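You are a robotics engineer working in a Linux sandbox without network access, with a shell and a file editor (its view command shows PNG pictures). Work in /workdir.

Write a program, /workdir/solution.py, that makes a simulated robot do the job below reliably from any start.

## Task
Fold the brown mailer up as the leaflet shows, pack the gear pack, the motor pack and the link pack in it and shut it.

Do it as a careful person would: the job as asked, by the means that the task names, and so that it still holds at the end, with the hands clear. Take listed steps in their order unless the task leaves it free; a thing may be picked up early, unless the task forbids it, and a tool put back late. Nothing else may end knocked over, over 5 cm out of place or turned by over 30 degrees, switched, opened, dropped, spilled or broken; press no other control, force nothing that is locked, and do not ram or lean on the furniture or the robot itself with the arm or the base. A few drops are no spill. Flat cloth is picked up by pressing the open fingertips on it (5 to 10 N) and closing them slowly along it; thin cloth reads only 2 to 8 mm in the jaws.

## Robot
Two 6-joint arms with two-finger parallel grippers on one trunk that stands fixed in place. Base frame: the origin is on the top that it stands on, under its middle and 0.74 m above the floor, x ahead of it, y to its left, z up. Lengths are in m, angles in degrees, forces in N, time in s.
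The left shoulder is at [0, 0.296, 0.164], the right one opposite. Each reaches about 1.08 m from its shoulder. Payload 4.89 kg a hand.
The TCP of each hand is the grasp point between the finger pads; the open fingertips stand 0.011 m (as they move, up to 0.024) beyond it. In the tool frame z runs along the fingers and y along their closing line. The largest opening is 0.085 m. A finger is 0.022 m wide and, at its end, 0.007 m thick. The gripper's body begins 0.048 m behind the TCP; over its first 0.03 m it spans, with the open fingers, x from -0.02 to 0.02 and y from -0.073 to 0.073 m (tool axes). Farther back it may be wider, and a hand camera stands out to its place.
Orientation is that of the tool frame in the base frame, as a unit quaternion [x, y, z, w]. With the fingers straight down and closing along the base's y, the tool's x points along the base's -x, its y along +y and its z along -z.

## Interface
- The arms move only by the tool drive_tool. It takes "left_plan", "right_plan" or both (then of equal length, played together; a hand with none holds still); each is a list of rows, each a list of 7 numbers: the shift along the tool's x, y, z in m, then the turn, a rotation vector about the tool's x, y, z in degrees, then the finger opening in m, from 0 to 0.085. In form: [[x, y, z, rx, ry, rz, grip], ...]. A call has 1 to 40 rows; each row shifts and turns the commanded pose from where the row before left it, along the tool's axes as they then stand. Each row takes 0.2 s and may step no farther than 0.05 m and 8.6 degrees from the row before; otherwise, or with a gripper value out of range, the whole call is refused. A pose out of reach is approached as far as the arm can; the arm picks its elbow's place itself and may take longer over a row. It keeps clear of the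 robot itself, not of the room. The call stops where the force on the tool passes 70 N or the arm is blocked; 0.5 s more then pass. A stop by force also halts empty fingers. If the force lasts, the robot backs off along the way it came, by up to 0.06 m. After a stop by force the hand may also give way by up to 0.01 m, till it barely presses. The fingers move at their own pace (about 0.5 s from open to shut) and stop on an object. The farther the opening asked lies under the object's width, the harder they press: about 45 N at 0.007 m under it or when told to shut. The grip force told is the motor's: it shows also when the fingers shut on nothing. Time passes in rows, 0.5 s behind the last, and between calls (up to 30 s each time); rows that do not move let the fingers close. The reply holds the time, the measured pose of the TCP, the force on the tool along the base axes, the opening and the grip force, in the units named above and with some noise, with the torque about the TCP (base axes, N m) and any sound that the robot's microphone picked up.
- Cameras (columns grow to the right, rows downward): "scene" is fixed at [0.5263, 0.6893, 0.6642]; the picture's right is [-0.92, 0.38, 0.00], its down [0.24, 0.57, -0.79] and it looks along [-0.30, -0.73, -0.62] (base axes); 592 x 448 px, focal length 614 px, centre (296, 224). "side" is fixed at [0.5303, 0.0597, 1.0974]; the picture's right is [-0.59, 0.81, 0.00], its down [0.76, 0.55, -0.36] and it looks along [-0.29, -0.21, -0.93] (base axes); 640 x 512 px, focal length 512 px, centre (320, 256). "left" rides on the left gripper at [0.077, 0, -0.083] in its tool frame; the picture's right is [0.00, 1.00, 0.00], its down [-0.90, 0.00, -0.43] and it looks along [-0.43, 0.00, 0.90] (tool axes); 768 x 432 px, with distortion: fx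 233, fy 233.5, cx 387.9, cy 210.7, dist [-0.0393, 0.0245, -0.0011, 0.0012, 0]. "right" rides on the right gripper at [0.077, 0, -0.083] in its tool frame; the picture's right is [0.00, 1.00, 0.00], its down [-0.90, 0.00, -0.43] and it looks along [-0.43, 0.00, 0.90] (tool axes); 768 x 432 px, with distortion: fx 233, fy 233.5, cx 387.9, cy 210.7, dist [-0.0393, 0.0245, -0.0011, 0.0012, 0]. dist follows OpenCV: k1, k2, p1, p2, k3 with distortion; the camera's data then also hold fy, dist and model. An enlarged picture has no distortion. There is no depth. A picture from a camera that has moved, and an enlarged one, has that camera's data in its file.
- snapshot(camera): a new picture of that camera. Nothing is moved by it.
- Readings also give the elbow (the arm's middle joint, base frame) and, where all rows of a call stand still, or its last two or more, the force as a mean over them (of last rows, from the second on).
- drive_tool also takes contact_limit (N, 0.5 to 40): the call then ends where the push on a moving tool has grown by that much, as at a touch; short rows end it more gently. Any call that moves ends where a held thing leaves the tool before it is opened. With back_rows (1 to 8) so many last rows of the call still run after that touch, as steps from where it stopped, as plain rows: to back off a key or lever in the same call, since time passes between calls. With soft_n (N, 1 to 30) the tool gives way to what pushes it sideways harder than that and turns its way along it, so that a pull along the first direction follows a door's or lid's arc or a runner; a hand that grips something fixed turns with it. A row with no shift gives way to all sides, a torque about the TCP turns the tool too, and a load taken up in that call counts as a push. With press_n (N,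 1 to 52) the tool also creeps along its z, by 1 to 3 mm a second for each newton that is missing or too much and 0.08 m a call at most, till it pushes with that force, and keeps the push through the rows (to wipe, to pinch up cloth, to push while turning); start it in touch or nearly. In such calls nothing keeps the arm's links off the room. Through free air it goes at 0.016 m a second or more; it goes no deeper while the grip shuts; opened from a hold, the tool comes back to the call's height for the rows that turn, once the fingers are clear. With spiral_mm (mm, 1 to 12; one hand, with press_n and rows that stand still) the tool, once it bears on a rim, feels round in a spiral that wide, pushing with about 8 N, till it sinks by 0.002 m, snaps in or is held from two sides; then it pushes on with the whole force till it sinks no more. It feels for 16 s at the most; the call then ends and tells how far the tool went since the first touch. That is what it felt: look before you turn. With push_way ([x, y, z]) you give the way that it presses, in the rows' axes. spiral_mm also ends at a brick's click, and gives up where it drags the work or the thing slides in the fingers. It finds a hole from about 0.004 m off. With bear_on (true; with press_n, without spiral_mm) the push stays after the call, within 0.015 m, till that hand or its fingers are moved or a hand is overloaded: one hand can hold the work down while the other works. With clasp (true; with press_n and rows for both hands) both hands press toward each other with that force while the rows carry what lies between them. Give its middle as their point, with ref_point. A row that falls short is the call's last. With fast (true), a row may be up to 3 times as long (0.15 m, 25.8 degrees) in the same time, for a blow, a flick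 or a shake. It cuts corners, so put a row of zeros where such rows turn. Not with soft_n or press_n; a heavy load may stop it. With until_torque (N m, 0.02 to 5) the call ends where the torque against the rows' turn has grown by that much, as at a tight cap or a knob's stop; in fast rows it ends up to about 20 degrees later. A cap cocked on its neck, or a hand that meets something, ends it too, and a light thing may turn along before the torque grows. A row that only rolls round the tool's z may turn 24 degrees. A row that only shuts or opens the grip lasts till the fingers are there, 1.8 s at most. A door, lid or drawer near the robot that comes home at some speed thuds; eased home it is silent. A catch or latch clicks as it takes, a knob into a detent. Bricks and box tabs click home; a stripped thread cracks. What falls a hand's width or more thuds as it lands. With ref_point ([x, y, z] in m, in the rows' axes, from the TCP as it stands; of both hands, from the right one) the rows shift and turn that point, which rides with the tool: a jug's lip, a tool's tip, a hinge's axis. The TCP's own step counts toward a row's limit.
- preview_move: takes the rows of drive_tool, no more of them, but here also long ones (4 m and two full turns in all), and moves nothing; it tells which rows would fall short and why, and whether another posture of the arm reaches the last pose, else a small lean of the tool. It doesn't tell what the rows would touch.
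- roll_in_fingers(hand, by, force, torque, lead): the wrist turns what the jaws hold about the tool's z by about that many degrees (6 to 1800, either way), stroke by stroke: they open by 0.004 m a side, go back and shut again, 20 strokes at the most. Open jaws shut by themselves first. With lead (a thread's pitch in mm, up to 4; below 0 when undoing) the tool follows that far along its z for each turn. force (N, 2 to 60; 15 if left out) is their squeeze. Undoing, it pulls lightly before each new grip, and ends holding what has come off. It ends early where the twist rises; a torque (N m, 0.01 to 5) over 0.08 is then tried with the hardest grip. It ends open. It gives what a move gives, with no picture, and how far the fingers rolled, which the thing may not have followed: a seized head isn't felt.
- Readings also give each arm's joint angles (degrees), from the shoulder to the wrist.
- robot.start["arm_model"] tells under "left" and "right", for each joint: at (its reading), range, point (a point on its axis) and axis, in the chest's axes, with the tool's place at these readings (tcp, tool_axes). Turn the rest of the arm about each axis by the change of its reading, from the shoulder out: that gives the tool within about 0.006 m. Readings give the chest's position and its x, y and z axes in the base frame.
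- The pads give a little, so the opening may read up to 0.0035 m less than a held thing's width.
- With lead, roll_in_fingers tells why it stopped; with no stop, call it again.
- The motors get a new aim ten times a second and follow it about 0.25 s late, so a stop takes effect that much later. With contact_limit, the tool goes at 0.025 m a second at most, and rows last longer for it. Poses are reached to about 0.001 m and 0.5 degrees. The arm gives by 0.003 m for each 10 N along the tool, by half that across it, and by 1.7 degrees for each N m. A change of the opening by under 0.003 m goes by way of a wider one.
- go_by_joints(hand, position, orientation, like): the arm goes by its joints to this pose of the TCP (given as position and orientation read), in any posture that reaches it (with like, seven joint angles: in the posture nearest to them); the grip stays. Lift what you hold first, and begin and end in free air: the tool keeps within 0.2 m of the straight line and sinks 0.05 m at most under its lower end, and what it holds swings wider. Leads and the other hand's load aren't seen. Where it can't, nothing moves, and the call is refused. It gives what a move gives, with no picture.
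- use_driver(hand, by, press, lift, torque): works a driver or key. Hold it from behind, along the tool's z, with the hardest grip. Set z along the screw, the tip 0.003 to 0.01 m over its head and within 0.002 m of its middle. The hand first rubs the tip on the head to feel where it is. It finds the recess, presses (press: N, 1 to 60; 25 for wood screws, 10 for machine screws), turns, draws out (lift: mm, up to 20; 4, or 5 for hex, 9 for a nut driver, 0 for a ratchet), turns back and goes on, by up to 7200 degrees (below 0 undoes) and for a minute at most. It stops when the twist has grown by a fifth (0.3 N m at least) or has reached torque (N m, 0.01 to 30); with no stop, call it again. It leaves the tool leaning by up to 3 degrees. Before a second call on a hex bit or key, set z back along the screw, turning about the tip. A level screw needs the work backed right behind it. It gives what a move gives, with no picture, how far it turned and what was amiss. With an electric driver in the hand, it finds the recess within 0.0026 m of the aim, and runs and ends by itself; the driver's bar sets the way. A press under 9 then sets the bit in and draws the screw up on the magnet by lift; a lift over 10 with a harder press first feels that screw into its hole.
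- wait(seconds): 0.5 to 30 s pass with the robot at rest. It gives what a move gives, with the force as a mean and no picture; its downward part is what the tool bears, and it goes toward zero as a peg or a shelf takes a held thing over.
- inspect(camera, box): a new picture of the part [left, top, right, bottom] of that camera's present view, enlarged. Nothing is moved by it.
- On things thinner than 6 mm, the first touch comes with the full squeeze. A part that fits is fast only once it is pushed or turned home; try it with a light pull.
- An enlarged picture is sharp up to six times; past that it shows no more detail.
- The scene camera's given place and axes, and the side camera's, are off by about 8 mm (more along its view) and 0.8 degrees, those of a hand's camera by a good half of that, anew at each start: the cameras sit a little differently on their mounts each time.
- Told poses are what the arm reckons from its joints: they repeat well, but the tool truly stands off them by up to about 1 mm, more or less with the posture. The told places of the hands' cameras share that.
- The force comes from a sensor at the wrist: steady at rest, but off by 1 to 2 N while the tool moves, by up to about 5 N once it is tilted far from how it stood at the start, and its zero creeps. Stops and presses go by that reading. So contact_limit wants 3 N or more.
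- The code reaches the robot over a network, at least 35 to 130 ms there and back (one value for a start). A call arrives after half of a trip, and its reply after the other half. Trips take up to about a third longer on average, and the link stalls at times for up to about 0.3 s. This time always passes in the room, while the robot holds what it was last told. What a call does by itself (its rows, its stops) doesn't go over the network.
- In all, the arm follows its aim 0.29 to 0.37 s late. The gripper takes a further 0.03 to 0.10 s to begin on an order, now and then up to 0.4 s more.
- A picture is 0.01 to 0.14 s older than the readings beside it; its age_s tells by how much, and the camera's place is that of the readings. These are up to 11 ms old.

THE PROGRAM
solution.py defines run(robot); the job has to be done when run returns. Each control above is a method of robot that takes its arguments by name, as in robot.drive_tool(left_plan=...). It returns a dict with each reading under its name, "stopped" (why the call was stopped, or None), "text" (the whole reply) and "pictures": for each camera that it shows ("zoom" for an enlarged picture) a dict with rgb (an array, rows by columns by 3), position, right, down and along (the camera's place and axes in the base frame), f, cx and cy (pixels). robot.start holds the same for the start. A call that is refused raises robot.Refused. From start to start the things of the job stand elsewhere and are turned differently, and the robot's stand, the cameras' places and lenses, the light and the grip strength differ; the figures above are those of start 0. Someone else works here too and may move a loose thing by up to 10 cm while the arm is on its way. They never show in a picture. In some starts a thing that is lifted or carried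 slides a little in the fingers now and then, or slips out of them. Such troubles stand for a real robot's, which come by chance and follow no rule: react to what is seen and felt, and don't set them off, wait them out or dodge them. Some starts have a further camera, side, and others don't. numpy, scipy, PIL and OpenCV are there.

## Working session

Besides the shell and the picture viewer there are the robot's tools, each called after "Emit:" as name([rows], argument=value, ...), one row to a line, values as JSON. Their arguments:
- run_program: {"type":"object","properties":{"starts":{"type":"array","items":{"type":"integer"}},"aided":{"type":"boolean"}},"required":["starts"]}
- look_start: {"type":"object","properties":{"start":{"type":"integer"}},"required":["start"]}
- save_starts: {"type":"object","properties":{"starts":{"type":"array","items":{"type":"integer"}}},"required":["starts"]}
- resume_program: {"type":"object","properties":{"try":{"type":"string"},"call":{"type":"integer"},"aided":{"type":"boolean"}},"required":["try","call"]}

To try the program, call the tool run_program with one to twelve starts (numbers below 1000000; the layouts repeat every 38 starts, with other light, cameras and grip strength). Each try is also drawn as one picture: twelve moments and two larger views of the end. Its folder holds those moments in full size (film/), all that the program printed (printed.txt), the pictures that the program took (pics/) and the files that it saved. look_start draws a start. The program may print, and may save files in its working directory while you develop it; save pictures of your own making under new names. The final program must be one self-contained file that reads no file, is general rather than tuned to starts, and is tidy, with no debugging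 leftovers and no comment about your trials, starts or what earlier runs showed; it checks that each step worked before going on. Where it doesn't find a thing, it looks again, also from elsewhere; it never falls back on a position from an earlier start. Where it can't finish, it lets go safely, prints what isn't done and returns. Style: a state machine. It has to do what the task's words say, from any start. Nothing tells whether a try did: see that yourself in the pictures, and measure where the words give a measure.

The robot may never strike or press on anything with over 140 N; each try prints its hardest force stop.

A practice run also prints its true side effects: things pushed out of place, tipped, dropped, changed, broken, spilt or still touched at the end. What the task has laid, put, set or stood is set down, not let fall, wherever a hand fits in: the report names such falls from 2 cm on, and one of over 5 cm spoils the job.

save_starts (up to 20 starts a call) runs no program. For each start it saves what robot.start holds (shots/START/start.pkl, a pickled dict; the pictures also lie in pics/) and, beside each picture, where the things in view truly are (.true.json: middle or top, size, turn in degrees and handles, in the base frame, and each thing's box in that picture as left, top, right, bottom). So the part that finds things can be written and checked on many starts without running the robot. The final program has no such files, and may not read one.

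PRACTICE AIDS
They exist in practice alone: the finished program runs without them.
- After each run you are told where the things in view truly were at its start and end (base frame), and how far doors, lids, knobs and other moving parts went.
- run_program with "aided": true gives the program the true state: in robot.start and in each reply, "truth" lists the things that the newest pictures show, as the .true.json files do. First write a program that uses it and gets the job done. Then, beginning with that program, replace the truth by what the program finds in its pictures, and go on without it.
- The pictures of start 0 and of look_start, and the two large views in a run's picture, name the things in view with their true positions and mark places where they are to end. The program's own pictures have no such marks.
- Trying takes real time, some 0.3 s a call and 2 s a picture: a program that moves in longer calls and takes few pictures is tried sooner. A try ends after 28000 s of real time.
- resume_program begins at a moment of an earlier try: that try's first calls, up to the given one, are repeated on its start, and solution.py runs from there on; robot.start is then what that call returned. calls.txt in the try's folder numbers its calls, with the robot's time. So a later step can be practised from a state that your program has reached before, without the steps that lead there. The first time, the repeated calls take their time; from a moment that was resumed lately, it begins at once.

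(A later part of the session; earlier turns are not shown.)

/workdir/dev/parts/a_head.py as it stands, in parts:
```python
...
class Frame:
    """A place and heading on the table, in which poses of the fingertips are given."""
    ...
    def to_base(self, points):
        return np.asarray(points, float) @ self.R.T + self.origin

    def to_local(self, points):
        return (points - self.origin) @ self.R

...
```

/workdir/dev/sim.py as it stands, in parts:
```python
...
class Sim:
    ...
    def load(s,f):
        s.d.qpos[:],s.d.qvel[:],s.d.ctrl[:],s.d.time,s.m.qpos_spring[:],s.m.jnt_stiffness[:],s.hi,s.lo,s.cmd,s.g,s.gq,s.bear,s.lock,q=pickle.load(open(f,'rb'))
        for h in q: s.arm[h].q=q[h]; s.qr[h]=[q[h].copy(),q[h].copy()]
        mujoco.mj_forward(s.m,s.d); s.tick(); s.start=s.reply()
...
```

Emit:
run_program(starts=[0,7,14,16,18,22,23,33], aided=true)

```text
start 0: the program ran to its end; ended at 8 s after 9 calls; force stops 0; side effects: none; picture: runs/024_start0/film.png
truly, at the start (base frame, m): brown mailer middle [0.245, -0.135, 0.002], turned 128.0 degrees; gear pack middle [0.276, -0.502, 0.008], turned 122.0 degrees; brown mailer inside top [0.242, -0.138, 0.003], turned 128.0 degrees; motor pack middle [0.227, 0.138, 0.009], turned -25.0 degrees; link pack middle [0.197, 0.305, 0.008], turned 176.0 degrees; brown mailer front wall middle [0.326, -0.072, 0.002], turned to 0.0 degrees (shut 90.0, open 0.0); brown mailer left front ear middle [0.408, -0.179, 0.002], turned to -0.0 degrees (shut 90.0, open 0.0); brown mailer right front ear middle [0.242, 0.034, 0.002], turned to -0.0 degrees (shut 90.0, open 0.0); brown mailer left inner wall middle [0.382, -0.312, 0.002], turned to 0.0 degrees (shut 90.0, open 0.0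); brown mailer left outer wall middle [0.334, -0.25, 0.002], turned to 0.0 degrees (shut 90.0, open 0.0); brown mailer left wall top middle [0.358, -0.281, 0.002], turned to 0.0 degrees (shut 90.0, open 0.0)
truly, at the end (base frame, m): brown mailer middle [0.245, -0.135, 0.002], turned 128.0 degrees; gear pack middle [0.276, -0.502, 0.008], turned 122.0 degrees; brown mailer inside top [0.242, -0.138, 0.003], turned 128.0 degrees; motor pack middle [0.227, 0.138, 0.009], turned -25.0 degrees; link pack middle [0.197, 0.305, 0.008], turned 176.0 degrees; brown mailer left outer wall middle [0.334, -0.25, 0.002], turned to 0.0 degrees (shut 90.0, open 0.0); brown mailer left front ear middle [0.408, -0.179, 0.002], turned to -0.0 degrees (shut 90.0, open 0.0); brown mailer left wall top middle [0.358, -0.281, 0.002], turned to 0.0 degrees (shut 90.0, open 0.0); brown mailer front wall middle [0.326, -0.072, 0.002], turned to 0.0 degrees (shut 90.0, open 0.0); brown mailer left inner wall middle [0.382, -0.312, 0.002], turned to 0.0 degrees (shut 90.0, open 0.0); brown mailer left back ear middle [0.247, -0.304, 0.002], turned to 0.0 degrees (shut 90.0, open 0.0); brown mailer back wall middle [0.163, -0.198, 0.002], turned to -0.0 degrees (shut 90.0, open 0.0); brown mailer right front ear middle [0.242, 0.034, 0.002], turned to -0.0 degrees (shut 90.0, open 0.0); brown mailer left lid wing middle [0.159, -0.359, 0.002], turned to 0.0 degrees (shut 90.0, open 0.0); brown mailer right outer wall middle [0.156, -0.021, 0.002], turned to -0.0 degrees (shut 90.0, open 0.0); brown mailer lid middle [0.083, -0.261, 0.002], turned to -0.0 degrees (shut 90.0, open 0.0)
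truly, parts that move: brown mailer front wall turns from 90 (shut) to 0 (open) degrees: 0 at the start, 0 to 0 on the way, 0 at the end; brown mailer left front ear turns from 90 (shut) to 0 (open) degrees: -0 at the start, -0 to -0 on the way, -0 at the end; brown mailer right front ear turns from 90 (shut) to 0 (open) degrees: -0 at the start, -0 to -0 on the way, -0 at the end; brown mailer left inner wall turns from 90 (shut) to 0 (open) degrees: 0 at the start, 0 to 0 on the way, 0 at the end; brown mailer left outer wall turns from 90 (shut) to 0 (open) degrees: 0 at the start, 0 to 0 on the way, 0 at the end; brown mailer left wall top turns from 90 (shut) to 0 (open) degrees: 0 at the start, 0 to 0 on the way, 0 at the end; brown mailer left back ear turns from 90 (shut) to 0 (open) degrees: 0 at the start, 0 to 0 on the way, 0 at the end; brown mailer back wall turns from 90 (shut) to 0 (open) degrees: -0 at the start, -0 to -0 on the way, -0 at the end

start 7: the program ran to its end; ended at 9 s after 9 calls; force stops 0; side effects: none; picture: runs/024_start7/film.png
truly, at the start (base frame, m): brown mailer middle [0.306, 0.119, 0.002], turned 74.0 degrees; gear pack middle [0.054, -0.158, 0.008], turned -97.0 degrees; brown mailer inside top [0.303, 0.12, 0.003], turned 74.0 degrees; motor pack middle [0.338, 0.456, 0.009], turned -112.0 degrees; link pack middle [0.239, 0.377, 0.008], turned 121.0 degrees; brown mailer front wall middle [0.405, 0.091, 0.002], turned to 0.0 degrees (shut 90.0, open 0.0); brown mailer left front ear middle [0.367, -0.039, 0.002], turned to -0.0 degrees (shut 90.0, open 0.0); brown mailer right front ear middle [0.441, 0.221, 0.002], turned to -0.0 degrees (shut 90.0, open 0.0); brown mailer left outer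 wall middle [0.266, -0.02, 0.002], turned to 0.0 degrees (shut 90.0, open 0.0); brown mailer left wall top middle [0.255, -0.059, 0.002], turned to 0.0 degrees (shut 90.0, open 0.0); brown mailer right outer wall middle [0.346, 0.258, 0.002], turned to -0.0 degrees (shut 90.0, open 0.0); brown mailer left inner wall middle [0.245, -0.097, 0.002], turned to 0.0 degrees (shut 90.0, open 0.0); brown mailer right wall top middle [0.357, 0.297, 0.002], turned to 0.0 degrees (shut 90.0, open 0.0); brown mailer back wall middle [0.207, 0.147, 0.002], turned to -0.0 degrees (shut 90.0, open 0.0); brown mailer left back ear middle [0.171, 0.017, 0.002], turned to 0.0 degrees (shut 90.0, open 0.0); brown mailer right inner wall middle [0.368, 0.334, 0.002], turned to 0.0 degrees (shut 90.0, open 0.0)
truly, at the end (base frame, m): brown mailer middle [0.306, 0.119, 0.002], turned 74.0 degrees; gear pack middle [0.054, -0.158, 0.008], turned -97.0 degrees; brown mailer inside top [0.303, 0.12, 0.003], turned 74.0 degrees; motor pack middle [0.338, 0.456, 0.009], turned -112.0 degrees; link pack middle [0.239, 0.377, 0.008], turned 121.0 degrees; brown mailer right outer wall middle [0.346, 0.258, 0.002], turned to -0.0 degrees (shut 90.0, open 0.0); brown mailer right wall top middle [0.357, 0.297, 0.002], turned to 0.0 degrees (shut 90.0, open 0.0); brown mailer right front ear middle [0.441, 0.221, 0.002], turned to -0.0 degrees (shut 90.0, open 0.0); brown mailer right back ear middle [0.246, 0.277, 0.002], turned to 0.0 degrees (shut 90.0, open 0.0); brown mailer left inner wall middle [0.245, -0.097, 0.002], turned to 0.0 degrees (shut 90.0, open 0.0); brown mailer front wall middle [0.405, 0.091, 0.002], turned to 0.0 degrees (shut 90.0, open 0.0); brown mailer back wall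 middle [0.207, 0.147, 0.002], turned to -0.0 degrees (shut 90.0, open 0.0); brown mailer left wall top middle [0.255, -0.059, 0.002], turned to 0.0 degrees (shut 90.0, open 0.0); brown mailer right inner wall middle [0.368, 0.334, 0.002], turned to 0.0 degrees (shut 90.0, open 0.0); brown mailer left front ear middle [0.367, -0.039, 0.002], turned to -0.0 degrees (shut 90.0, open 0.0); brown mailer left outer wall middle [0.266, -0.02, 0.002], turned to 0.0 degrees (shut 90.0, open 0.0)
truly, parts that move: brown mailer front wall turns from 90 (shut) to 0 (open) degrees: 0 at the start, 0 to 0 on the way, 0 at the end; brown mailer left front ear turns from 90 (shut) to 0 (open) degrees: -0 at the start, -0 to -0 on the way, -0 at the end; brown mailer right front ear turns from 90 (shut) to 0 (open) degrees: -0 at the start, -0 to -0 on the way, -0 at the end; brown mailer left outer wall turns from 90 (shut) to 0 (open) degrees: 0 at the start, 0 to 0 on the way, 0 at the end; brown mailer left wall top turns from 90 (shut) to 0 (open) degrees: 0 at the start, 0 to 0 on the way, 0 at the end; brown mailer right outer wall turns from 90 (shut) to 0 (open) degrees: -0 at the start, -0 to -0 on the way, -0 at the end; brown mailer left inner wall turns from 90 (shut) to 0 (open) degrees: 0 at the start, 0 to 0 on the way, 0 at the end; brown mailer right wall top turns from 90 (shut) to 0 (open) degrees: 0 at the start, 0 to 0 on the way, 0 at the end

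start 14: the program ran to its end; ended at 9 s after 9 calls; force stops 0; side effects: none; picture: runs/024_start14/film.png
truly, at the start (base frame, m): brown mailer middle [0.279, -0.125, 0.002], turned 98.0 degrees; gear pack middle [0.328, -0.473, 0.008], turned 110.0 degrees; brown mailer inside top [0.275, -0.125, 0.003], turned 98.0 degrees; motor pack middle [0.368, 0.306, 0.009], turned 29.0 degrees; link pack middle [0.105, 0.211, 0.008], turned -30.0 degrees; brown mailer left front ear middle [0.398, -0.245, 0.002], turned to -0.0 degrees (shut 90.0, open 0.0); brown mailer left inner wall middle [0.309, -0.347, 0.002], turned to 0.0 degrees (shut 90.0, open 0.0); brown mailer left wall top middle [0.304, -0.308, 0.002], turned to 0.0 degrees (shut 90.0, open 0.0); brown mailer left outer wall middle [0.298, -0.269, 0.002], turned to 0.0 degrees (shut 90.0, open 0.0); brown mailer front wall middle [0.381, -0.111, 0.002], turned to 0.0 degrees (shut 90.0, open 0.0); brown mailer right front ear middle [0.362, 0.023, 0.002], turned to -0.0 degrees (shut 90.0, open 0.0); brown mailer left back ear middle [0.196, -0.272, 0.002], turned to 0.0 degrees (shut 90.0, open 0.0)
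truly, at the end (base frame, m): brown mailer middle [0.279, -0.125, 0.002], turned 98.0 degrees; gear pack middle [0.328, -0.473, 0.008], turned 110.0 degrees; brown mailer inside top [0.275, -0.125, 0.003], turned 98.0 degrees; motor pack middle [0.368, 0.306, 0.009], turned 29.0 degrees; link pack middle [0.105, 0.211, 0.008], turned -30.0 degrees; brown mailer left outer wall middle [0.298, -0.269, 0.002], turned to 0.0 degrees (shut 90.0, open 0.0); brown mailer left front ear middle [0.398, -0.245, 0.002], turned to -0.0 degrees (shut 90.0, open 0.0); brown mailer front wall middle [0.381, -0.111, 0.002], turned to 0.0 degrees (shut 90.0, open 0.0); brown mailer left wall top middle [0.304, -0.308, 0.002], turned to 0.0 degrees (shut 90.0, open 0.0); brown mailer right inner wall middle [0.249, 0.097, 0.002], turned to 0.0 degrees (shut 90.0, open 0.0); brown mailer right wall top middle [0.254, 0.058, 0.002], turned to 0.0 degrees (shut 90.0, open 0.0); brown mailer left back ear middle [0.196, -0.272, 0.002], turned to 0.0 degrees (shut 90.0, open 0.0); brown mailer left inner wall middle [0.309, -0.347, 0.002], turned to 0.0 degrees (shut 90.0, open 0.0); brown mailer back wall middle [0.177, -0.139, 0.002], turned to -0.0 degrees (shut 90.0, open 0.0); brown mailer right front ear middle [0.362, 0.023, 0.002], turned to -0.0 degrees (shut 90.0, open 0.0); brown mailer right outer wall middle [0.26, 0.019, 0.002], turned to -0.0 degrees (shut 90.0, open 0.0)
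truly, parts that move: brown mailer left front ear turns from 90 (shut) to 0 (open) degrees: -0 at the start, -0 to -0 on the way, -0 at the end; brown mailer left inner wall turns from 90 (shut) to 0 (open) degrees: 0 at the start, 0 to 0 on the way, 0 at the end; brown mailer left wall top turns from 90 (shut) to 0 (open) degrees: 0 at the start, 0 to 0 on the way, 0 at the end; brown mailer left outer wall turns from 90 (shut) to 0 (open) degrees: 0 at the start, 0 to 0 on the way, 0 at the end; brown mailer front wall turns from 90 (shut) to 0 (open) degrees: 0 at the start, 0 to 0 on the way, 0 at the end; brown mailer right front ear turns from 90 (shut) to 0 (open) degrees: -0 at the start, -0 to -0 on the way, -0 at the end; brown mailer left back ear turns from 90 (shut) to 0 (open) degrees: 0 at the start, 0 to 0 on the way, 0 at the end; brown mailer right inner wall turns from 90 (shut) to 0 (open) degrees: 0 at the start, 0 to 0 on the way, 0 at the end

start 16: the program ran to its end; ended at 8 s after 9 calls; force stops 0; side effects: none; picture: runs/024_start16/film.png
truly, at the start (base frame, m): brown mailer middle [0.14, 0.007, 0.002], turned -86.0 degrees; gear pack middle [0.207, 0.366, 0.008], turned -22.0 degrees; brown mailer inside top [0.144, 0.007, 0.003], turned -86.0 degrees; motor pack middle [0.241, -0.38, 0.009], turned 120.0 degrees; link pack middle [0.31, -0.278, 0.008], turned 72.0 degrees; leaflet middle [0.573, -0.04, 0.133], turned -88.0 degrees; brown mailer tuck flap middle [0.441, 0.026, 0.002], turned to -0.0 degrees (shut 90.0, open 0.0); brown mailer lid middle [0.344, 0.02, 0.002], turned to 0.0 degrees (shut 90.0, open 0.0); brown mailer left lid wing middle [0.336, 0.145, 0.002], turned to 0.0 degrees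 (shut 90.0, open 0.0); brown mailer right lid wing middle [0.352, -0.104, 0.002], turned to 0.0 degrees (shut 90.0, open 0.0)
truly, at the end (base frame, m): brown mailer middle [0.14, 0.007, 0.002], turned -86.0 degrees; gear pack middle [0.207, 0.366, 0.008], turned -22.0 degrees; brown mailer inside top [0.144, 0.007, 0.003], turned -86.0 degrees; motor pack middle [0.241, -0.38, 0.009], turned 120.0 degrees; link pack middle [0.31, -0.278, 0.008], turned 72.0 degrees; brown mailer left lid wing middle [0.336, 0.145, 0.002], turned to 0.0 degrees (shut 90.0, open 0.0); brown mailer right lid wing middle [0.352, -0.104, 0.002], turned to 0.0 degrees (shut 90.0, open 0.0); brown mailer left back ear middle [0.233, 0.148, 0.002], turned to 0.0 degrees (shut 90.0, open 0.0); brown mailer right back ear middle [0.25, -0.121, 0.002], turned to 0.0 degrees (shut 90.0, open 0.0); brown mailer lid middle [0.344, 0.02, 0.002], turned to 0.0 degrees (shut 90.0, open 0.0); brown mailer right inner wall middle [0.154, -0.216, 0.002], turned to 0.0 degrees (shut 90.0, open 0.0); brown mailer right wall top middle [0.151, -0.177, 0.002], turned to 0.0 degrees (shut 90.0, open 0.0); brown mailer right outer wall middle [0.149, -0.138, 0.002], turned to -0.0 degrees (shut 90.0, open 0.0); brown mailer back wall middle [0.243, 0.014, 0.002], turned to 0.0 degrees (shut 90.0, open 0.0); brown mailer tuck flap middle [0.441, 0.026, 0.002], turned to -0.0 degrees (shut 90.0, open 0.0); brown mailer left wall top middle [0.128, 0.192, 0.002], turned to -0.0 degrees (shut 90.0, open 0.0)
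truly, parts that move: brown mailer tuck flap turns from 90 (shut) to 0 (open) degrees: -0 at the start, -0 to -0 on the way, -0 at the end; brown mailer lid turns from 90 (shut) to 0 (open) degrees: 0 at the start, 0 to 0 on the way, 0 at the end; brown mailer left lid wing turns from 90 (shut) to 0 (open) degrees: 0 at the start, 0 to 0 on the way, 0 at the end; brown mailer right lid wing turns from 90 (shut) to 0 (open) degrees: 0 at the start, 0 to 0 on the way, 0 at the end; brown mailer right back ear turns from 90 (shut) to 0 (open) degrees: 0 at the start, 0 to 0 on the way, 0 at the end; brown mailer left back ear turns from 90 (shut) to 0 (open) degrees: 0 at the start, 0 to 0 on the way, 0 at the end; brown mailer right inner wall turns from 90 (shut) to 0 (open) degrees: 0 at the start, 0 to 0 on the way, 0 at the end; brown mailer right wall top turns from 90 (shut) to 0 (open) degrees: 0 at the start, 0 to 0 on the way, 0 at the end

start 18: the program ran to its end; ended at 9 s after 9 calls; force stops 0; side effects: none; picture: runs/024_start18/film.png
truly, at the start (base frame, m): brown mailer middle [0.287, -0.113, 0.002], turned 110.0 degrees; gear pack middle [0.329, -0.514, 0.008], turned 113.0 degrees; brown mailer inside top [0.283, -0.114, 0.003], turned 110.0 degrees; motor pack middle [0.326, 0.221, 0.009], turned -99.0 degrees; link pack middle [0.133, 0.29, 0.008], turned 80.0 degrees; brown mailer left front ear middle [0.428, -0.205, 0.002], turned to -0.0 degrees (shut 90.0, open 0.0); brown mailer left inner wall middle [0.363, -0.324, 0.002], turned to 0.0 degrees (shut 90.0, open 0.0); brown mailer left wall top middle [0.35, -0.287, 0.002], turned to 0.0 degrees (shut 90.0, open 0.0); brown mailer left outer wall middle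 [0.336, -0.249, 0.002], turned to 0.0 degrees (shut 90.0, open 0.0); brown mailer right front ear middle [0.337, 0.049, 0.002], turned to -0.0 degrees (shut 90.0, open 0.0); brown mailer front wall middle [0.384, -0.078, 0.002], turned to 0.0 degrees (shut 90.0, open 0.0); brown mailer left back ear middle [0.237, -0.274, 0.002], turned to 0.0 degrees (shut 90.0, open 0.0); brown mailer right outer wall middle [0.238, 0.024, 0.002], turned to -0.0 degrees (shut 90.0, open 0.0); brown mailer right wall top middle [0.224, 0.061, 0.002], turned to 0.0 degrees (shut 90.0, open 0.0); brown mailer right inner wall middle [0.211, 0.098, 0.002], turned to 0.0 degrees (shut 90.0, open 0.0)
truly, at the end (base frame, m): brown mailer middle [0.287, -0.113, 0.002], turned 110.0 degrees; gear pack middle [0.329, -0.514, 0.008], turned 113.0 degrees; brown mailer inside top [0.283, -0.114, 0.003], turned 110.0 degrees; motor pack middle [0.326, 0.221, 0.009], turned -99.0 degrees; link pack middle [0.133, 0.29, 0.008], turned 80.0 degrees; brown mailer left outer wall middle [0.336, -0.249, 0.002], turned to 0.0 degrees (shut 90.0, open 0.0); brown mailer left wall top middle [0.35, -0.287, 0.002], turned to 0.0 degrees (shut 90.0, open 0.0); brown mailer left front ear middle [0.428, -0.205, 0.002], turned to -0.0 degrees (shut 90.0, open 0.0); brown mailer left back ear middle [0.237, -0.274, 0.002], turned to 0.0 degrees (shut 90.0, open 0.0); brown mailer front wall middle [0.384, -0.078, 0.002], turned to 0.0 degrees (shut 90.0, open 0.0); brown mailer left inner wall middle [0.363, -0.324, 0.002], turned to 0.0 degrees (shut 90.0, open 0.0); brown mailer right front ear middle [0.337, 0.049, 0.002], turned to -0.0 degrees (shut 90.0, open 0.0); brown mailer back wall middle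 [0.19, -0.148, 0.002], turned to -0.0 degrees (shut 90.0, open 0.0); brown mailer right inner wall middle [0.211, 0.098, 0.002], turned to 0.0 degrees (shut 90.0, open 0.0); brown mailer right wall top middle [0.224, 0.061, 0.002], turned to 0.0 degrees (shut 90.0, open 0.0); brown mailer right outer wall middle [0.238, 0.024, 0.002], turned to -0.0 degrees (shut 90.0, open 0.0)
truly, parts that move: brown mailer left front ear turns from 90 (shut) to 0 (open) degrees: -0 at the start, -0 to -0 on the way, -0 at the end; brown mailer left inner wall turns from 90 (shut) to 0 (open) degrees: 0 at the start, 0 to 0 on the way, 0 at the end; brown mailer left wall top turns from 90 (shut) to 0 (open) degrees: 0 at the start, 0 to 0 on the way, 0 at the end; brown mailer left outer wall turns from 90 (shut) to 0 (open) degrees: 0 at the start, 0 to 0 on the way, 0 at the end; brown mailer right front ear turns from 90 (shut) to 0 (open) degrees: -0 at the start, -0 to -0 on the way, -0 at the end; brown mailer front wall turns from 90 (shut) to 0 (open) degrees: 0 at the start, 0 to 0 on the way, 0 at the end; brown mailer left back ear turns from 90 (shut) to 0 (open) degrees: 0 at the start, 0 to 0 on the way, 0 at the end; brown mailer right outer wall turns from 90 (shut) to 0 (open) degrees: -0 at the start, -0 to -0 on the way, -0 at the end

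start 22: the program ran to its end; ended at 9 s after 9 calls; force stops 0; side effects: none; picture: runs/024_start22/film.png
truly, at the start (base frame, m): brown mailer middle [0.266, 0.051, 0.002], turned 103.0 degrees; gear pack middle [0.278, -0.314, 0.008], turned 86.0 degrees; brown mailer inside top [0.262, 0.05, 0.003], turned 103.0 degrees; motor pack middle [0.339, 0.41, 0.009], turned 13.0 degrees; link pack middle [0.19, 0.406, 0.008], turned -94.0 degrees; brown mailer left front ear middle [0.396, -0.057, 0.002], turned to -0.0 degrees (shut 90.0, open 0.0); brown mailer front wall middle [0.366, 0.075, 0.002], turned to 0.0 degrees (shut 90.0, open 0.0); brown mailer left outer wall middle [0.299, -0.09, 0.002], turned to 0.0 degrees (shut 90.0, open 0.0); brown mailer left wall top middle [0.309, -0.129, 0.002], turned to 0.0 degrees (shut 90.0, open 0.0); brown mailer left inner wall middle [0.318, -0.167, 0.002], turned to 0.0 degrees (shut 90.0, open 0.0); brown mailer right front ear middle [0.334, 0.206, 0.002], turned to -0.0 degrees (shut 90.0, open 0.0); brown mailer right inner wall middle [0.214, 0.269, 0.002], turned to 0.0 degrees (shut 90.0, open 0.0); brown mailer right wall top middle [0.223, 0.231, 0.002], turned to 0.0 degrees (shut 90.0, open 0.0); brown mailer left back ear middle [0.198, -0.104, 0.002], turned to 0.0 degrees (shut 90.0, open 0.0)
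truly, at the end (base frame, m): brown mailer middle [0.266, 0.051, 0.002], turned 103.0 degrees; gear pack middle [0.278, -0.314, 0.008], turned 86.0 degrees; brown mailer inside top [0.262, 0.05, 0.003], turned 103.0 degrees; motor pack middle [0.339, 0.41, 0.009], turned 13.0 degrees; link pack middle [0.19, 0.406, 0.008], turned -94.0 degrees; brown mailer right front ear middle [0.334, 0.206, 0.002], turned to -0.0 degrees (shut 90.0, open 0.0); brown mailer left inner wall middle [0.318, -0.167, 0.002], turned to 0.0 degrees (shut 90.0, open 0.0); brown mailer left wall top middle [0.309, -0.129, 0.002], turned to 0.0 degrees (shut 90.0, open 0.0); brown mailer right outer wall middle [0.232, 0.192, 0.002], turned to -0.0 degrees (shut 90.0, open 0.0); brown mailer left outer wall middle [0.299, -0.09, 0.002], turned to 0.0 degrees (shut 90.0, open 0.0); brown mailer right wall top middle [0.223, 0.231, 0.002], turned to 0.0 degrees (shut 90.0, open 0.0); brown mailer front wall middle [0.366, 0.075, 0.002], turned to 0.0 degrees (shut 90.0, open 0.0); brown mailer right inner wall middle [0.214, 0.269, 0.002], turned to 0.0 degrees (shut 90.0, open 0.0); brown mailer left front ear middle [0.396, -0.057, 0.002], turned to -0.0 degrees (shut 90.0, open 0.0); brown mailer left back ear middle [0.198, -0.104, 0.002], turned to 0.0 degrees (shut 90.0, open 0.0); brown mailer right back ear middle [0.136, 0.159, 0.002], turned to 0.0 degrees (shut 90.0, open 0.0)
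truly, parts that move: brown mailer left front ear turns from 90 (shut) to 0 (open) degrees: -0 at the start, -0 to -0 on the way, -0 at the end; brown mailer front wall turns from 90 (shut) to 0 (open) degrees: 0 at the start, 0 to 0 on the way, 0 at the end; brown mailer left outer wall turns from 90 (shut) to 0 (open) degrees: 0 at the start, 0 to 0 on the way, 0 at the end; brown mailer left wall top turns from 90 (shut) to 0 (open) degrees: 0 at the start, 0 to 0 on the way, 0 at the end; brown mailer left inner wall turns from 90 (shut) to 0 (open) degrees: 0 at the start, 0 to 0 on the way, 0 at the end; brown mailer right front ear turns from 90 (shut) to 0 (open) degrees: -0 at the start, -0 to -0 on the way, -0 at the end; brown mailer right inner wall turns from 90 (shut) to 0 (open) degrees: 0 at the start, 0 to 0 on the way, 0 at the end; brown mailer right wall top turns from 90 (shut) to 0 (open) degrees: 0 at the start, 0 to 0 on the way, 0 at the end

start 23: the program ran to its end; ended at 8 s after 9 calls; force stops 0; side effects: none; picture: runs/024_start23/film.png
truly, at the start (base frame, m): brown mailer middle [0.318, -0.01, 0.002], turned 109.0 degrees; gear pack middle [0.264, -0.379, 0.008], turned -116.0 degrees; brown mailer inside top [0.314, -0.012, 0.003], turned 109.0 degrees; motor pack middle [0.406, 0.272, 0.009], turned 96.0 degrees; link pack middle [0.228, 0.337, 0.008], turned 18.0 degrees; brown mailer left front ear middle [0.458, -0.105, 0.002], turned to -0.0 degrees (shut 90.0, open 0.0); brown mailer left inner wall middle [0.39, -0.222, 0.002], turned to 0.0 degrees (shut 90.0, open 0.0); brown mailer left wall top middle [0.378, -0.185, 0.002], turned to 0.0 degrees (shut 90.0, open 0.0); brown mailer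 left outer wall middle [0.365, -0.147, 0.002], turned to 0.0 degrees (shut 90.0, open 0.0); brown mailer front wall middle [0.415, 0.023, 0.002], turned to 0.0 degrees (shut 90.0, open 0.0)
truly, at the end (base frame, m): brown mailer middle [0.318, -0.01, 0.002], turned 109.0 degrees; gear pack middle [0.264, -0.379, 0.008], turned -116.0 degrees; brown mailer inside top [0.314, -0.012, 0.003], turned 109.0 degrees; motor pack middle [0.406, 0.272, 0.009], turned 96.0 degrees; link pack middle [0.228, 0.337, 0.008], turned 18.0 degrees; brown mailer left wall top middle [0.378, -0.185, 0.002], turned to 0.0 degrees (shut 90.0, open 0.0); brown mailer right front ear middle [0.37, 0.15, 0.002], turned to -0.0 degrees (shut 90.0, open 0.0); brown mailer left outer wall middle [0.365, -0.147, 0.002], turned to 0.0 degrees (shut 90.0, open 0.0); brown mailer left back ear middle [0.265, -0.171, 0.002], turned to 0.0 degrees (shut 90.0, open 0.0); brown mailer left inner wall middle [0.39, -0.222, 0.002], turned to 0.0 degrees (shut 90.0, open 0.0); brown mailer right wall top middle [0.257, 0.165, 0.002], turned to 0.0 degrees (shut 90.0, open 0.0); brown mailer right inner wall middle [0.245, 0.202, 0.002], turned to 0.0 degrees (shut 90.0, open 0.0); brown mailer right outer wall middle [0.27, 0.127, 0.002], turned to -0.0 degrees (shut 90.0, open 0.0); brown mailer left front ear middle [0.458, -0.105, 0.002], turned to -0.0 degrees (shut 90.0, open 0.0); brown mailer left lid wing middle [0.164, -0.195, 0.002], turned to 0.0 degrees (shut 90.0, open 0.0); brown mailer back wall middle [0.22, -0.044, 0.002], turned to -0.0 degrees (shut 90.0, open 0.0)
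truly, parts that move: brown mailer left front ear turns from 90 (shut) to 0 (open) degrees: -0 at the start, -0 to -0 on the way, -0 at the end; brown mailer left inner wall turns from 90 (shut) to 0 (open) degrees: 0 at the start, 0 to 0 on the way, 0 at the end; brown mailer left wall top turns from 90 (shut) to 0 (open) degrees: 0 at the start, 0 to 0 on the way, 0 at the end; brown mailer left outer wall turns from 90 (shut) to 0 (open) degrees: 0 at the start, 0 to 0 on the way, 0 at the end; brown mailer front wall turns from 90 (shut) to 0 (open) degrees: 0 at the start, 0 to 0 on the way, 0 at the end; brown mailer right front ear turns from 90 (shut) to 0 (open) degrees: -0 at the start, -0 to -0 on the way, -0 at the end; brown mailer left back ear turns from 90 (shut) to 0 (open) degrees: 0 at the start, 0 to 0 on the way, 0 at the end; brown mailer right wall top turns from 90 (shut) to 0 (open) degrees: 0 at the start, 0 to 0 on the way, 0 at the end

start 33: the program ran to its end; ended at 9 s after 9 calls; force stops 0; side effects: none; picture: runs/024_start33/film.png
truly, at the start (base frame, m): brown mailer middle [0.188, -0.002, 0.002], turned 123.0 degrees; gear pack middle [0.217, -0.434, 0.008], turned 168.0 degrees; brown mailer inside top [0.185, -0.004, 0.003], turned 123.0 degrees; motor pack middle [0.252, 0.32, 0.009], turned -167.0 degrees; link pack middle [0.028, 0.286, 0.008], turned 157.0 degrees; brown mailer left front ear middle [0.347, -0.061, 0.002], turned to -0.0 degrees (shut 90.0, open 0.0); brown mailer left inner wall middle [0.31, -0.191, 0.002], turned to 0.0 degrees (shut 90.0, open 0.0); brown mailer left wall top middle [0.288, -0.158, 0.002], turned to 0.0 degrees (shut 90.0, open 0.0); brown mailer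 left outer wall middle [0.267, -0.124, 0.002], turned to 0.0 degrees (shut 90.0, open 0.0); brown mailer front wall middle [0.275, 0.053, 0.002], turned to 0.0 degrees (shut 90.0, open 0.0)
truly, at the end (base frame, m): brown mailer middle [0.188, -0.002, 0.002], turned 123.0 degrees; gear pack middle [0.217, -0.434, 0.008], turned 168.0 degrees; brown mailer inside top [0.185, -0.004, 0.003], turned 123.0 degrees; motor pack middle [0.252, 0.32, 0.009], turned -167.0 degrees; link pack middle [0.028, 0.286, 0.008], turned 157.0 degrees; brown mailer left inner wall middle [0.31, -0.191, 0.002], turned to 0.0 degrees (shut 90.0, open 0.0); brown mailer left wall top middle [0.288, -0.158, 0.002], turned to 0.0 degrees (shut 90.0, open 0.0); brown mailer left outer wall middle [0.267, -0.124, 0.002], turned to 0.0 degrees (shut 90.0, open 0.0); brown mailer right front ear middle [0.201, 0.166, 0.002], turned to -0.0 degrees (shut 90.0, open 0.0); brown mailer left front ear middle [0.347, -0.061, 0.002], turned to -0.0 degrees (shut 90.0, open 0.0); brown mailer front wall middle [0.275, 0.053, 0.002], turned to 0.0 degrees (shut 90.0, open 0.0); brown mailer left back ear middle [0.176, -0.171, 0.002], turned to 0.0 degrees (shut 90.0, open 0.0); brown mailer right outer wall middle [0.11, 0.12, 0.002], turned to -0.0 degrees (shut 90.0, open 0.0); brown mailer right wall top middle [0.088, 0.153, 0.002], turned to 0.0 degrees (shut 90.0, open 0.0); brown mailer left lid wing middle [0.083, -0.218, 0.002], turned to 0.0 degrees (shut 90.0, open 0.0); brown mailer right inner wall middle [0.067, 0.186, 0.002], turned to 0.0 degrees (shut 90.0, open 0.0)
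truly, parts that move: brown mailer left front ear turns from 90 (shut) to 0 (open) degrees: -0 at the start, -0 to -0 on the way, -0 at the end; brown mailer left inner wall turns from 90 (shut) to 0 (open) degrees: 0 at the start, 0 to 0 on the way, 0 at the end; brown mailer left wall top turns from 90 (shut) to 0 (open) degrees: 0 at the start, 0 to 0 on the way, 0 at the end; brown mailer left outer wall turns from 90 (shut) to 0 (open) degrees: 0 at the start, 0 to 0 on the way, 0 at the end; brown mailer front wall turns from 90 (shut) to 0 (open) degrees: 0 at the start, 0 to 0 on the way, 0 at the end; brown mailer right front ear turns from 90 (shut) to 0 (open) degrees: -0 at the start, -0 to -0 on the way, -0 at the end; brown mailer left back ear turns from 90 (shut) to 0 (open) degrees: 0 at the start, 0 to 0 on the way, 0 at the end; brown mailer right outer wall turns from 90 (shut) to 0 (open) degrees: -0 at the start, -0 to -0 on the way, -0 at the end
```

```bash
cd /workdir && ls runs/024_start18/pics && cat runs/024_start18/pics/$(ls runs/024_start18/pics | grep -v true | grep json | tail -1) && python3 - <<'E'
import cv2,glob,numpy as np
f=sorted(glob.glob('runs/024_start18/pics/*.png')); f=[x for x in f if '000_' not in x]
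g=sorted(glob.glob('runs/024_start23/pics/*.png')); g=[x for x in g if '000_' not in x]
im=[cv2.imread(x) for x in (f[0],g[1],f[2],g[3],f[5],g[4])]
cv2.imwrite('/tmp/a.png',np.vstack([np.hstack(im[i:i+2]) for i in(0,2,4)]))
E
```

```text
000_left.json
000_left.png
000_right.json
000_right.png
000_scene.json
000_scene.png
000_side.json
000_side.png
002_left.json
002_left.png
003_right.json
003_right.png
006_left.json
006_left.png
007_right.json
007_right.png
009_left.json
009_left.png
010_right.json
010_right.png
{"position": [0.2516, -0.1899, 0.3148], "right": [0.0024, 1.0, 0.0023], "down": [0.9026, -0.0032, 0.4305], "along": [0.4305, 0.0011, -0.9026], "f": 233.0, "cx": 387.9, "cy": 210.7, "fy": 233.5, "dist": [-0.0393, 0.0245, -0.0011, 0.0012, 0], "model": "radial", "age_s": 0.034}
```

View /tmp/a.png

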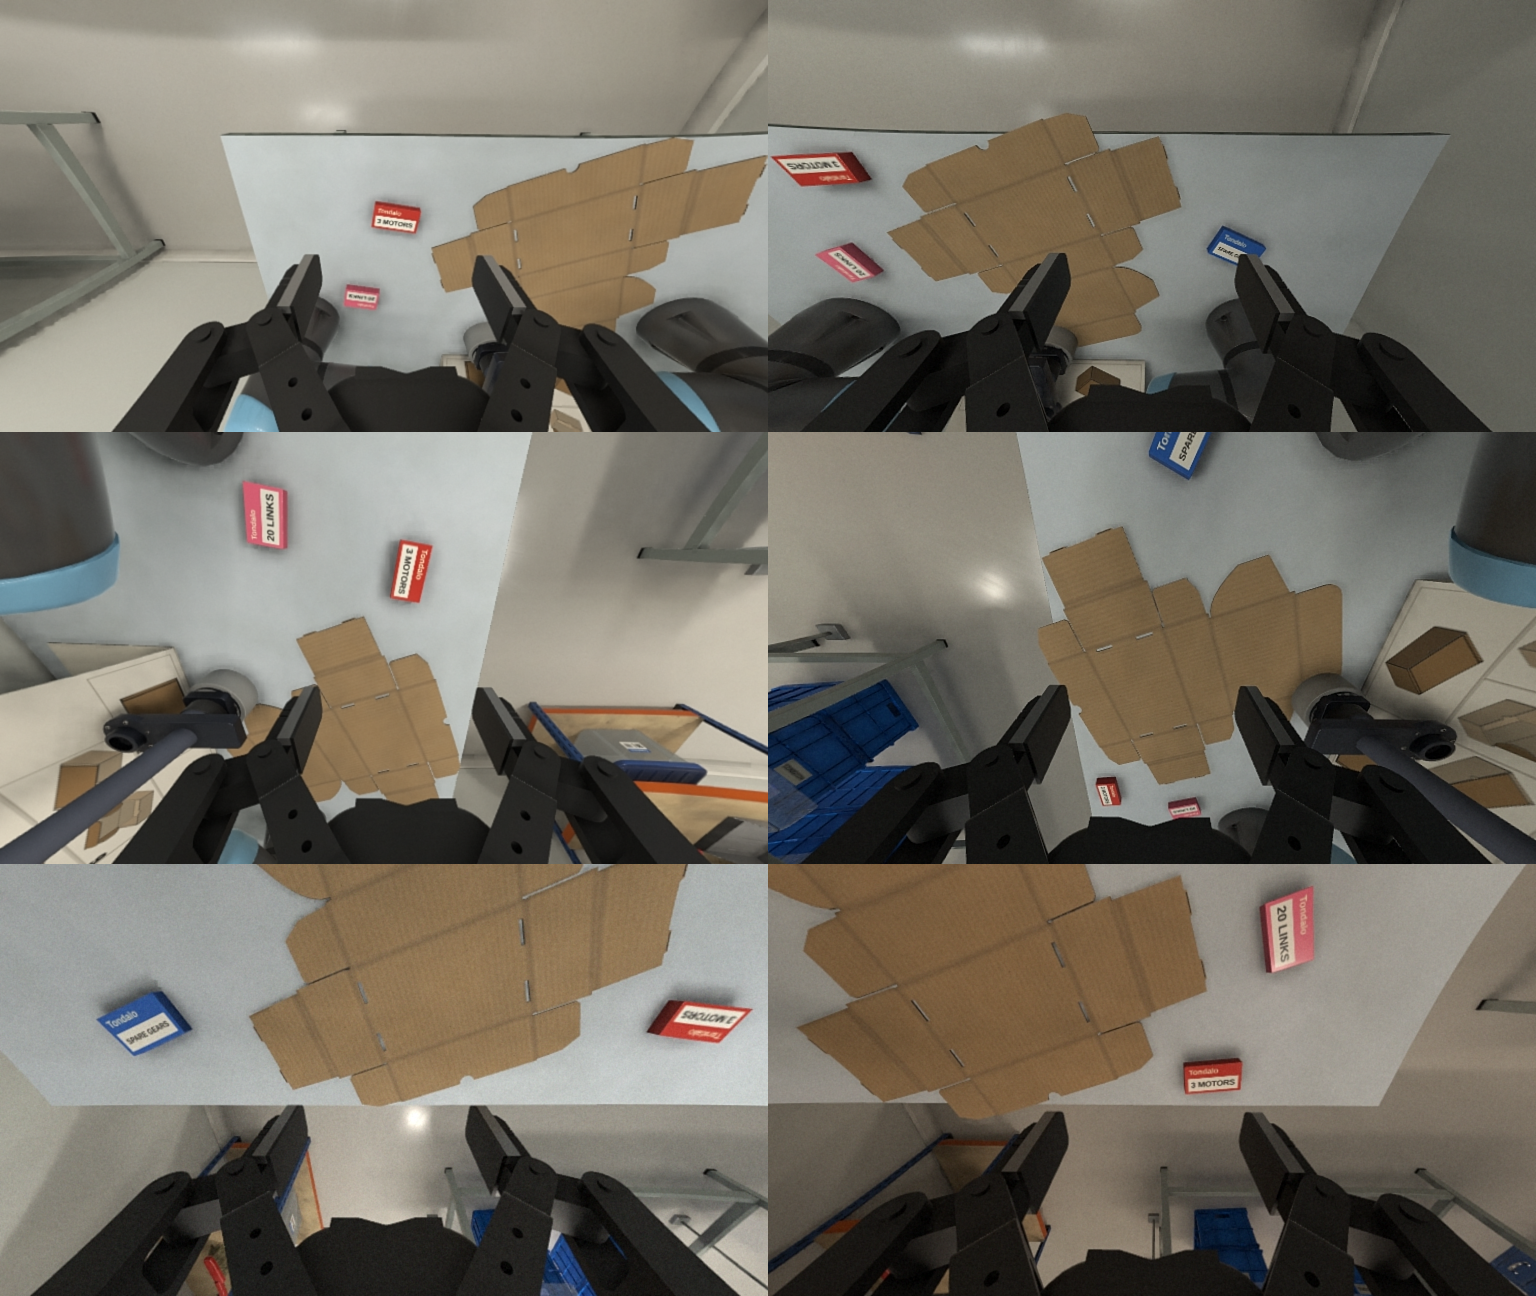

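```bash
cd /workdir && cat > dev/vis.py <<'E'
"""offline vision harness"""
import sys,glob,json,pickle; sys.path.insert(0,'/workdir/dev')
for _f in sorted(glob.glob('/workdir/dev/parts/[a-h]_*.py')): exec(compile(open(_f).read(),_f,'exec'),globals())
np.set_printoptions(precision=2,suppress=True,linewidth=220)
def things(s):
    th={}
    for f in glob.glob(f'/workdir/shots/{s%38}/pics/*.true.json'):
        for t in json.load(open(f))['things']: th[t['name']]=t
    return th
def tframe(t): return Frame(t['centre'][0]*1000,t['centre'][1]*1000,t['yaw'])
def pic(f):
    d=json.load(open(f[:-4]+'.json')); d['rgb']=cv2.imread(f)[...,::-1].copy(); d['name']=f[:-4].split('_')[-1]; d['file']=f; return d
def pics(run): return [pic(f) for f in sorted(glob.glob(f'/workdir/runs/{run}/pics/*.png')) if '/000_' not in f]
E
cat > /tmp/v1.py <<'E'
import sys; sys.path.insert(0,'/workdir/dev')
from vis import *
def proj(p,P):
    R=np.array([p['right'],p['down'],p['along']]); K=np.array([[p['f'],0,p['cx']],[0,p['fy'],p['cy']],[0,0,1]])
    return cv2.projectPoints((P-np.array(p['position'])*1000)@R.T,np.zeros(3),np.zeros(3),K,np.array(p['dist'],float))[0][:,0]
def ch(c): c=np.log(c+4.); return np.stack([c[...,0]-c[...,2],c[...,0]-c[...,1],c.mean(-1)],-1)
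def samp(p,P):
    uv=proj(p,P).round().astype(int); k=(uv[:,0]>=0)&(uv[:,0]<768)&(uv[:,1]>=0)&(uv[:,1]<240); return ch(cv2.blur(p['rgb'],(2,2))[uv[k,1],uv[k,0]].astype(float))
for s in(0,7,14,16,18,22,23,33):
    th=things(s); B=tframe(th['brown mailer'])
    for p in pics(f'024_start{s}')[:(6 if s==18 else 2)]:
        g=np.array([(x,y,0) for x in range(100,350,10) for y in range(-470,470,10)],float); L=B.to_local(g); g=g[(abs(L[:,0])>270)|(L[:,1]>80)&(abs(L[:,0])>180)]
        t=samp(p,g); t0=np.median(t,0)
        c=samp(p,B.to_base([(x,y,3) for x in range(-150,150,10) for y in range(-110,110,10)]))-t0
        fl=samp(p,np.array([(x,y,0) for x in range(500,600,10) for y in range(-400,400,20)],float))-t0
        out=f"{s} {p['name'][0]} T{t0} sd{np.percentile(t[:,0]-t0[0],[10,90])} card{np.median(c,0)} sd{c[:,0].std():.2f} fl{np.median(fl,0)[:2] if len(fl) else ''}"
        for n in('gear','motor','link'):
            P=tframe(th[n+' pack']); c=samp(p,P.to_base([(x,y,16) for x in range(-30,30,2) for y in range(-22,22,2)]))-t0; c=c[np.abs(c[:,1])>.35]
            if len(c)>20: out+=f' {n[0]}{np.median(c,0)[:2]}'
        print(out)
E
python3 /tmp/v1.py
```

```text
0 l T[-0.01 -0.01  5.06] sd[-0.01  0.01] card[ 0.54  0.22 -0.55] sd0.02 fl[0.13 0.06]
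0 r T[0.01 0.   5.17] sd[-0.01  0.01] card[ 0.53  0.21 -0.53] sd0.05 fl[0.12 0.05]
7 l T[ 0.01 -0.02  5.12] sd[-0.01  0.1 ] card[ 0.54  0.22 -0.35] sd0.04 fl[0.12 0.05] m[0.86 0.72]
7 r T[-0.02 -0.03  5.15] sd[-0.01  0.01] card[ 0.54  0.22 -0.34] sd0.03 fl[0.11 0.05]
14 l T[-0.07 -0.04  5.07] sd[-0.01  0.01] card[ 0.53  0.21 -0.54] sd0.03 fl[0.11 0.05] m[0.81 0.68]
14 r T[-0.06 -0.05  5.02] sd[-0.05  0.07] card[ 0.53  0.22 -0.51] sd0.04 fl[0.11 0.05] g[-1.02 -0.49] m[0.98 0.85]
16 l T[ 0.01 -0.01  4.9 ] sd[-0.02  0.3 ] card[nan nan nan] sdnan fl[0.14 0.06] l[0.47 0.55]
16 r T[-0.07 -0.04  5.02] sd[-0.01  0.14] card[nan nan nan] sdnan fl[0.14 0.06] l[0.5 0.6]
18 l T[-0.01 -0.03  5.28] sd[-0.01  0.46] card[ 0.53  0.22 -0.49] sd0.04 fl[0.12 0.06] m[1.01 0.83]
18 r T[-0.02 -0.02  5.24] sd[-0.01  0.4 ] card[ 0.53  0.22 -0.45] sd0.04 fl[0.11 0.05] g[-0.97 -0.46] m[0.81 0.64]
18 l T[-0.01 -0.02  5.21] sd[-0.01  0.12] card[ 0.53  0.22 -0.38] sd0.00 fl[0.13 0.06] m[0.93 0.77] l[0.59 0.76]
18 r T[-0.01 -0.02  5.16] sd[-0.01  0.01] card[ 0.53  0.22 -0.31] sd0.02 fl[0.12 0.05]
18 l T[-0.01 -0.03  5.21] sd[-0.01  0.02] card[ 0.54  0.22 -0.45] sd0.04 fl m[0.98 0.84]
18 r T[-0.01 -0.02  5.12] sd[-0.01  0.1 ] card[ 0.53  0.22 -0.36] sd0.06 fl g[-1.   -0.46] m[0.89 0.75]
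22 l T[-0.08 -0.03  4.92] sd[-0.07  0.16] card[ 0.53  0.21 -0.42] sd0.03 fl[0.11 0.05] m[0.82 0.69]
22 r T[-0.08 -0.04  5.05] sd[-0.04  0.13] card[ 0.52  0.21 -0.42] sd0.05 fl[0.11 0.05] m[0.78 0.67]
23 l T[0.09 0.03 4.99] sd[-0.02  0.01] card[ 0.55  0.23 -0.43] sd0.05 fl[0.14 0.06] m[1.03 0.86]
23 r T[-0.01 -0.03  4.96] sd[-0.01  0.01] card[ 0.54  0.22 -0.38] sd0.06 fl[0.13 0.06] g[-1.13 -0.58] m[1.09 0.9 ]
33 l T[-0.02 -0.01  5.16] sd[-0.01  0.01] card[ 0.52  0.21 -0.43] sd0.04 fl[0.12 0.06]
33 r T[-0.06 -0.04  5.16] sd[-0.01  0.01] card[ 0.52  0.22 -0.39] sd0.04 fl[0.11 0.05]
numpy/_core/fromnumeric.py:3860: RuntimeWarning: Mean of empty slice.
  return _methods._mean(a, axis=axis, dtype=dtype,
numpy/_core/_methods.py:136: RuntimeWarning: invalid value encountered in divide
  ret = um.true_divide(
numpy/_core/_methods.py:222: RuntimeWarning: Degrees of freedom <= 0 for slice
  ret = _var(a, axis=axis, dtype=dtype, out=out, ddof=ddof,
numpy/_core/_methods.py:180: RuntimeWarning: invalid value encountered in divide
  arrmean = um.true_divide(arrmean, div, out=arrmean,
numpy/_core/_methods.py:214: RuntimeWarning: invalid value encountered in scalar divide
  ret = ret.dtype.type(ret / rcount)
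```

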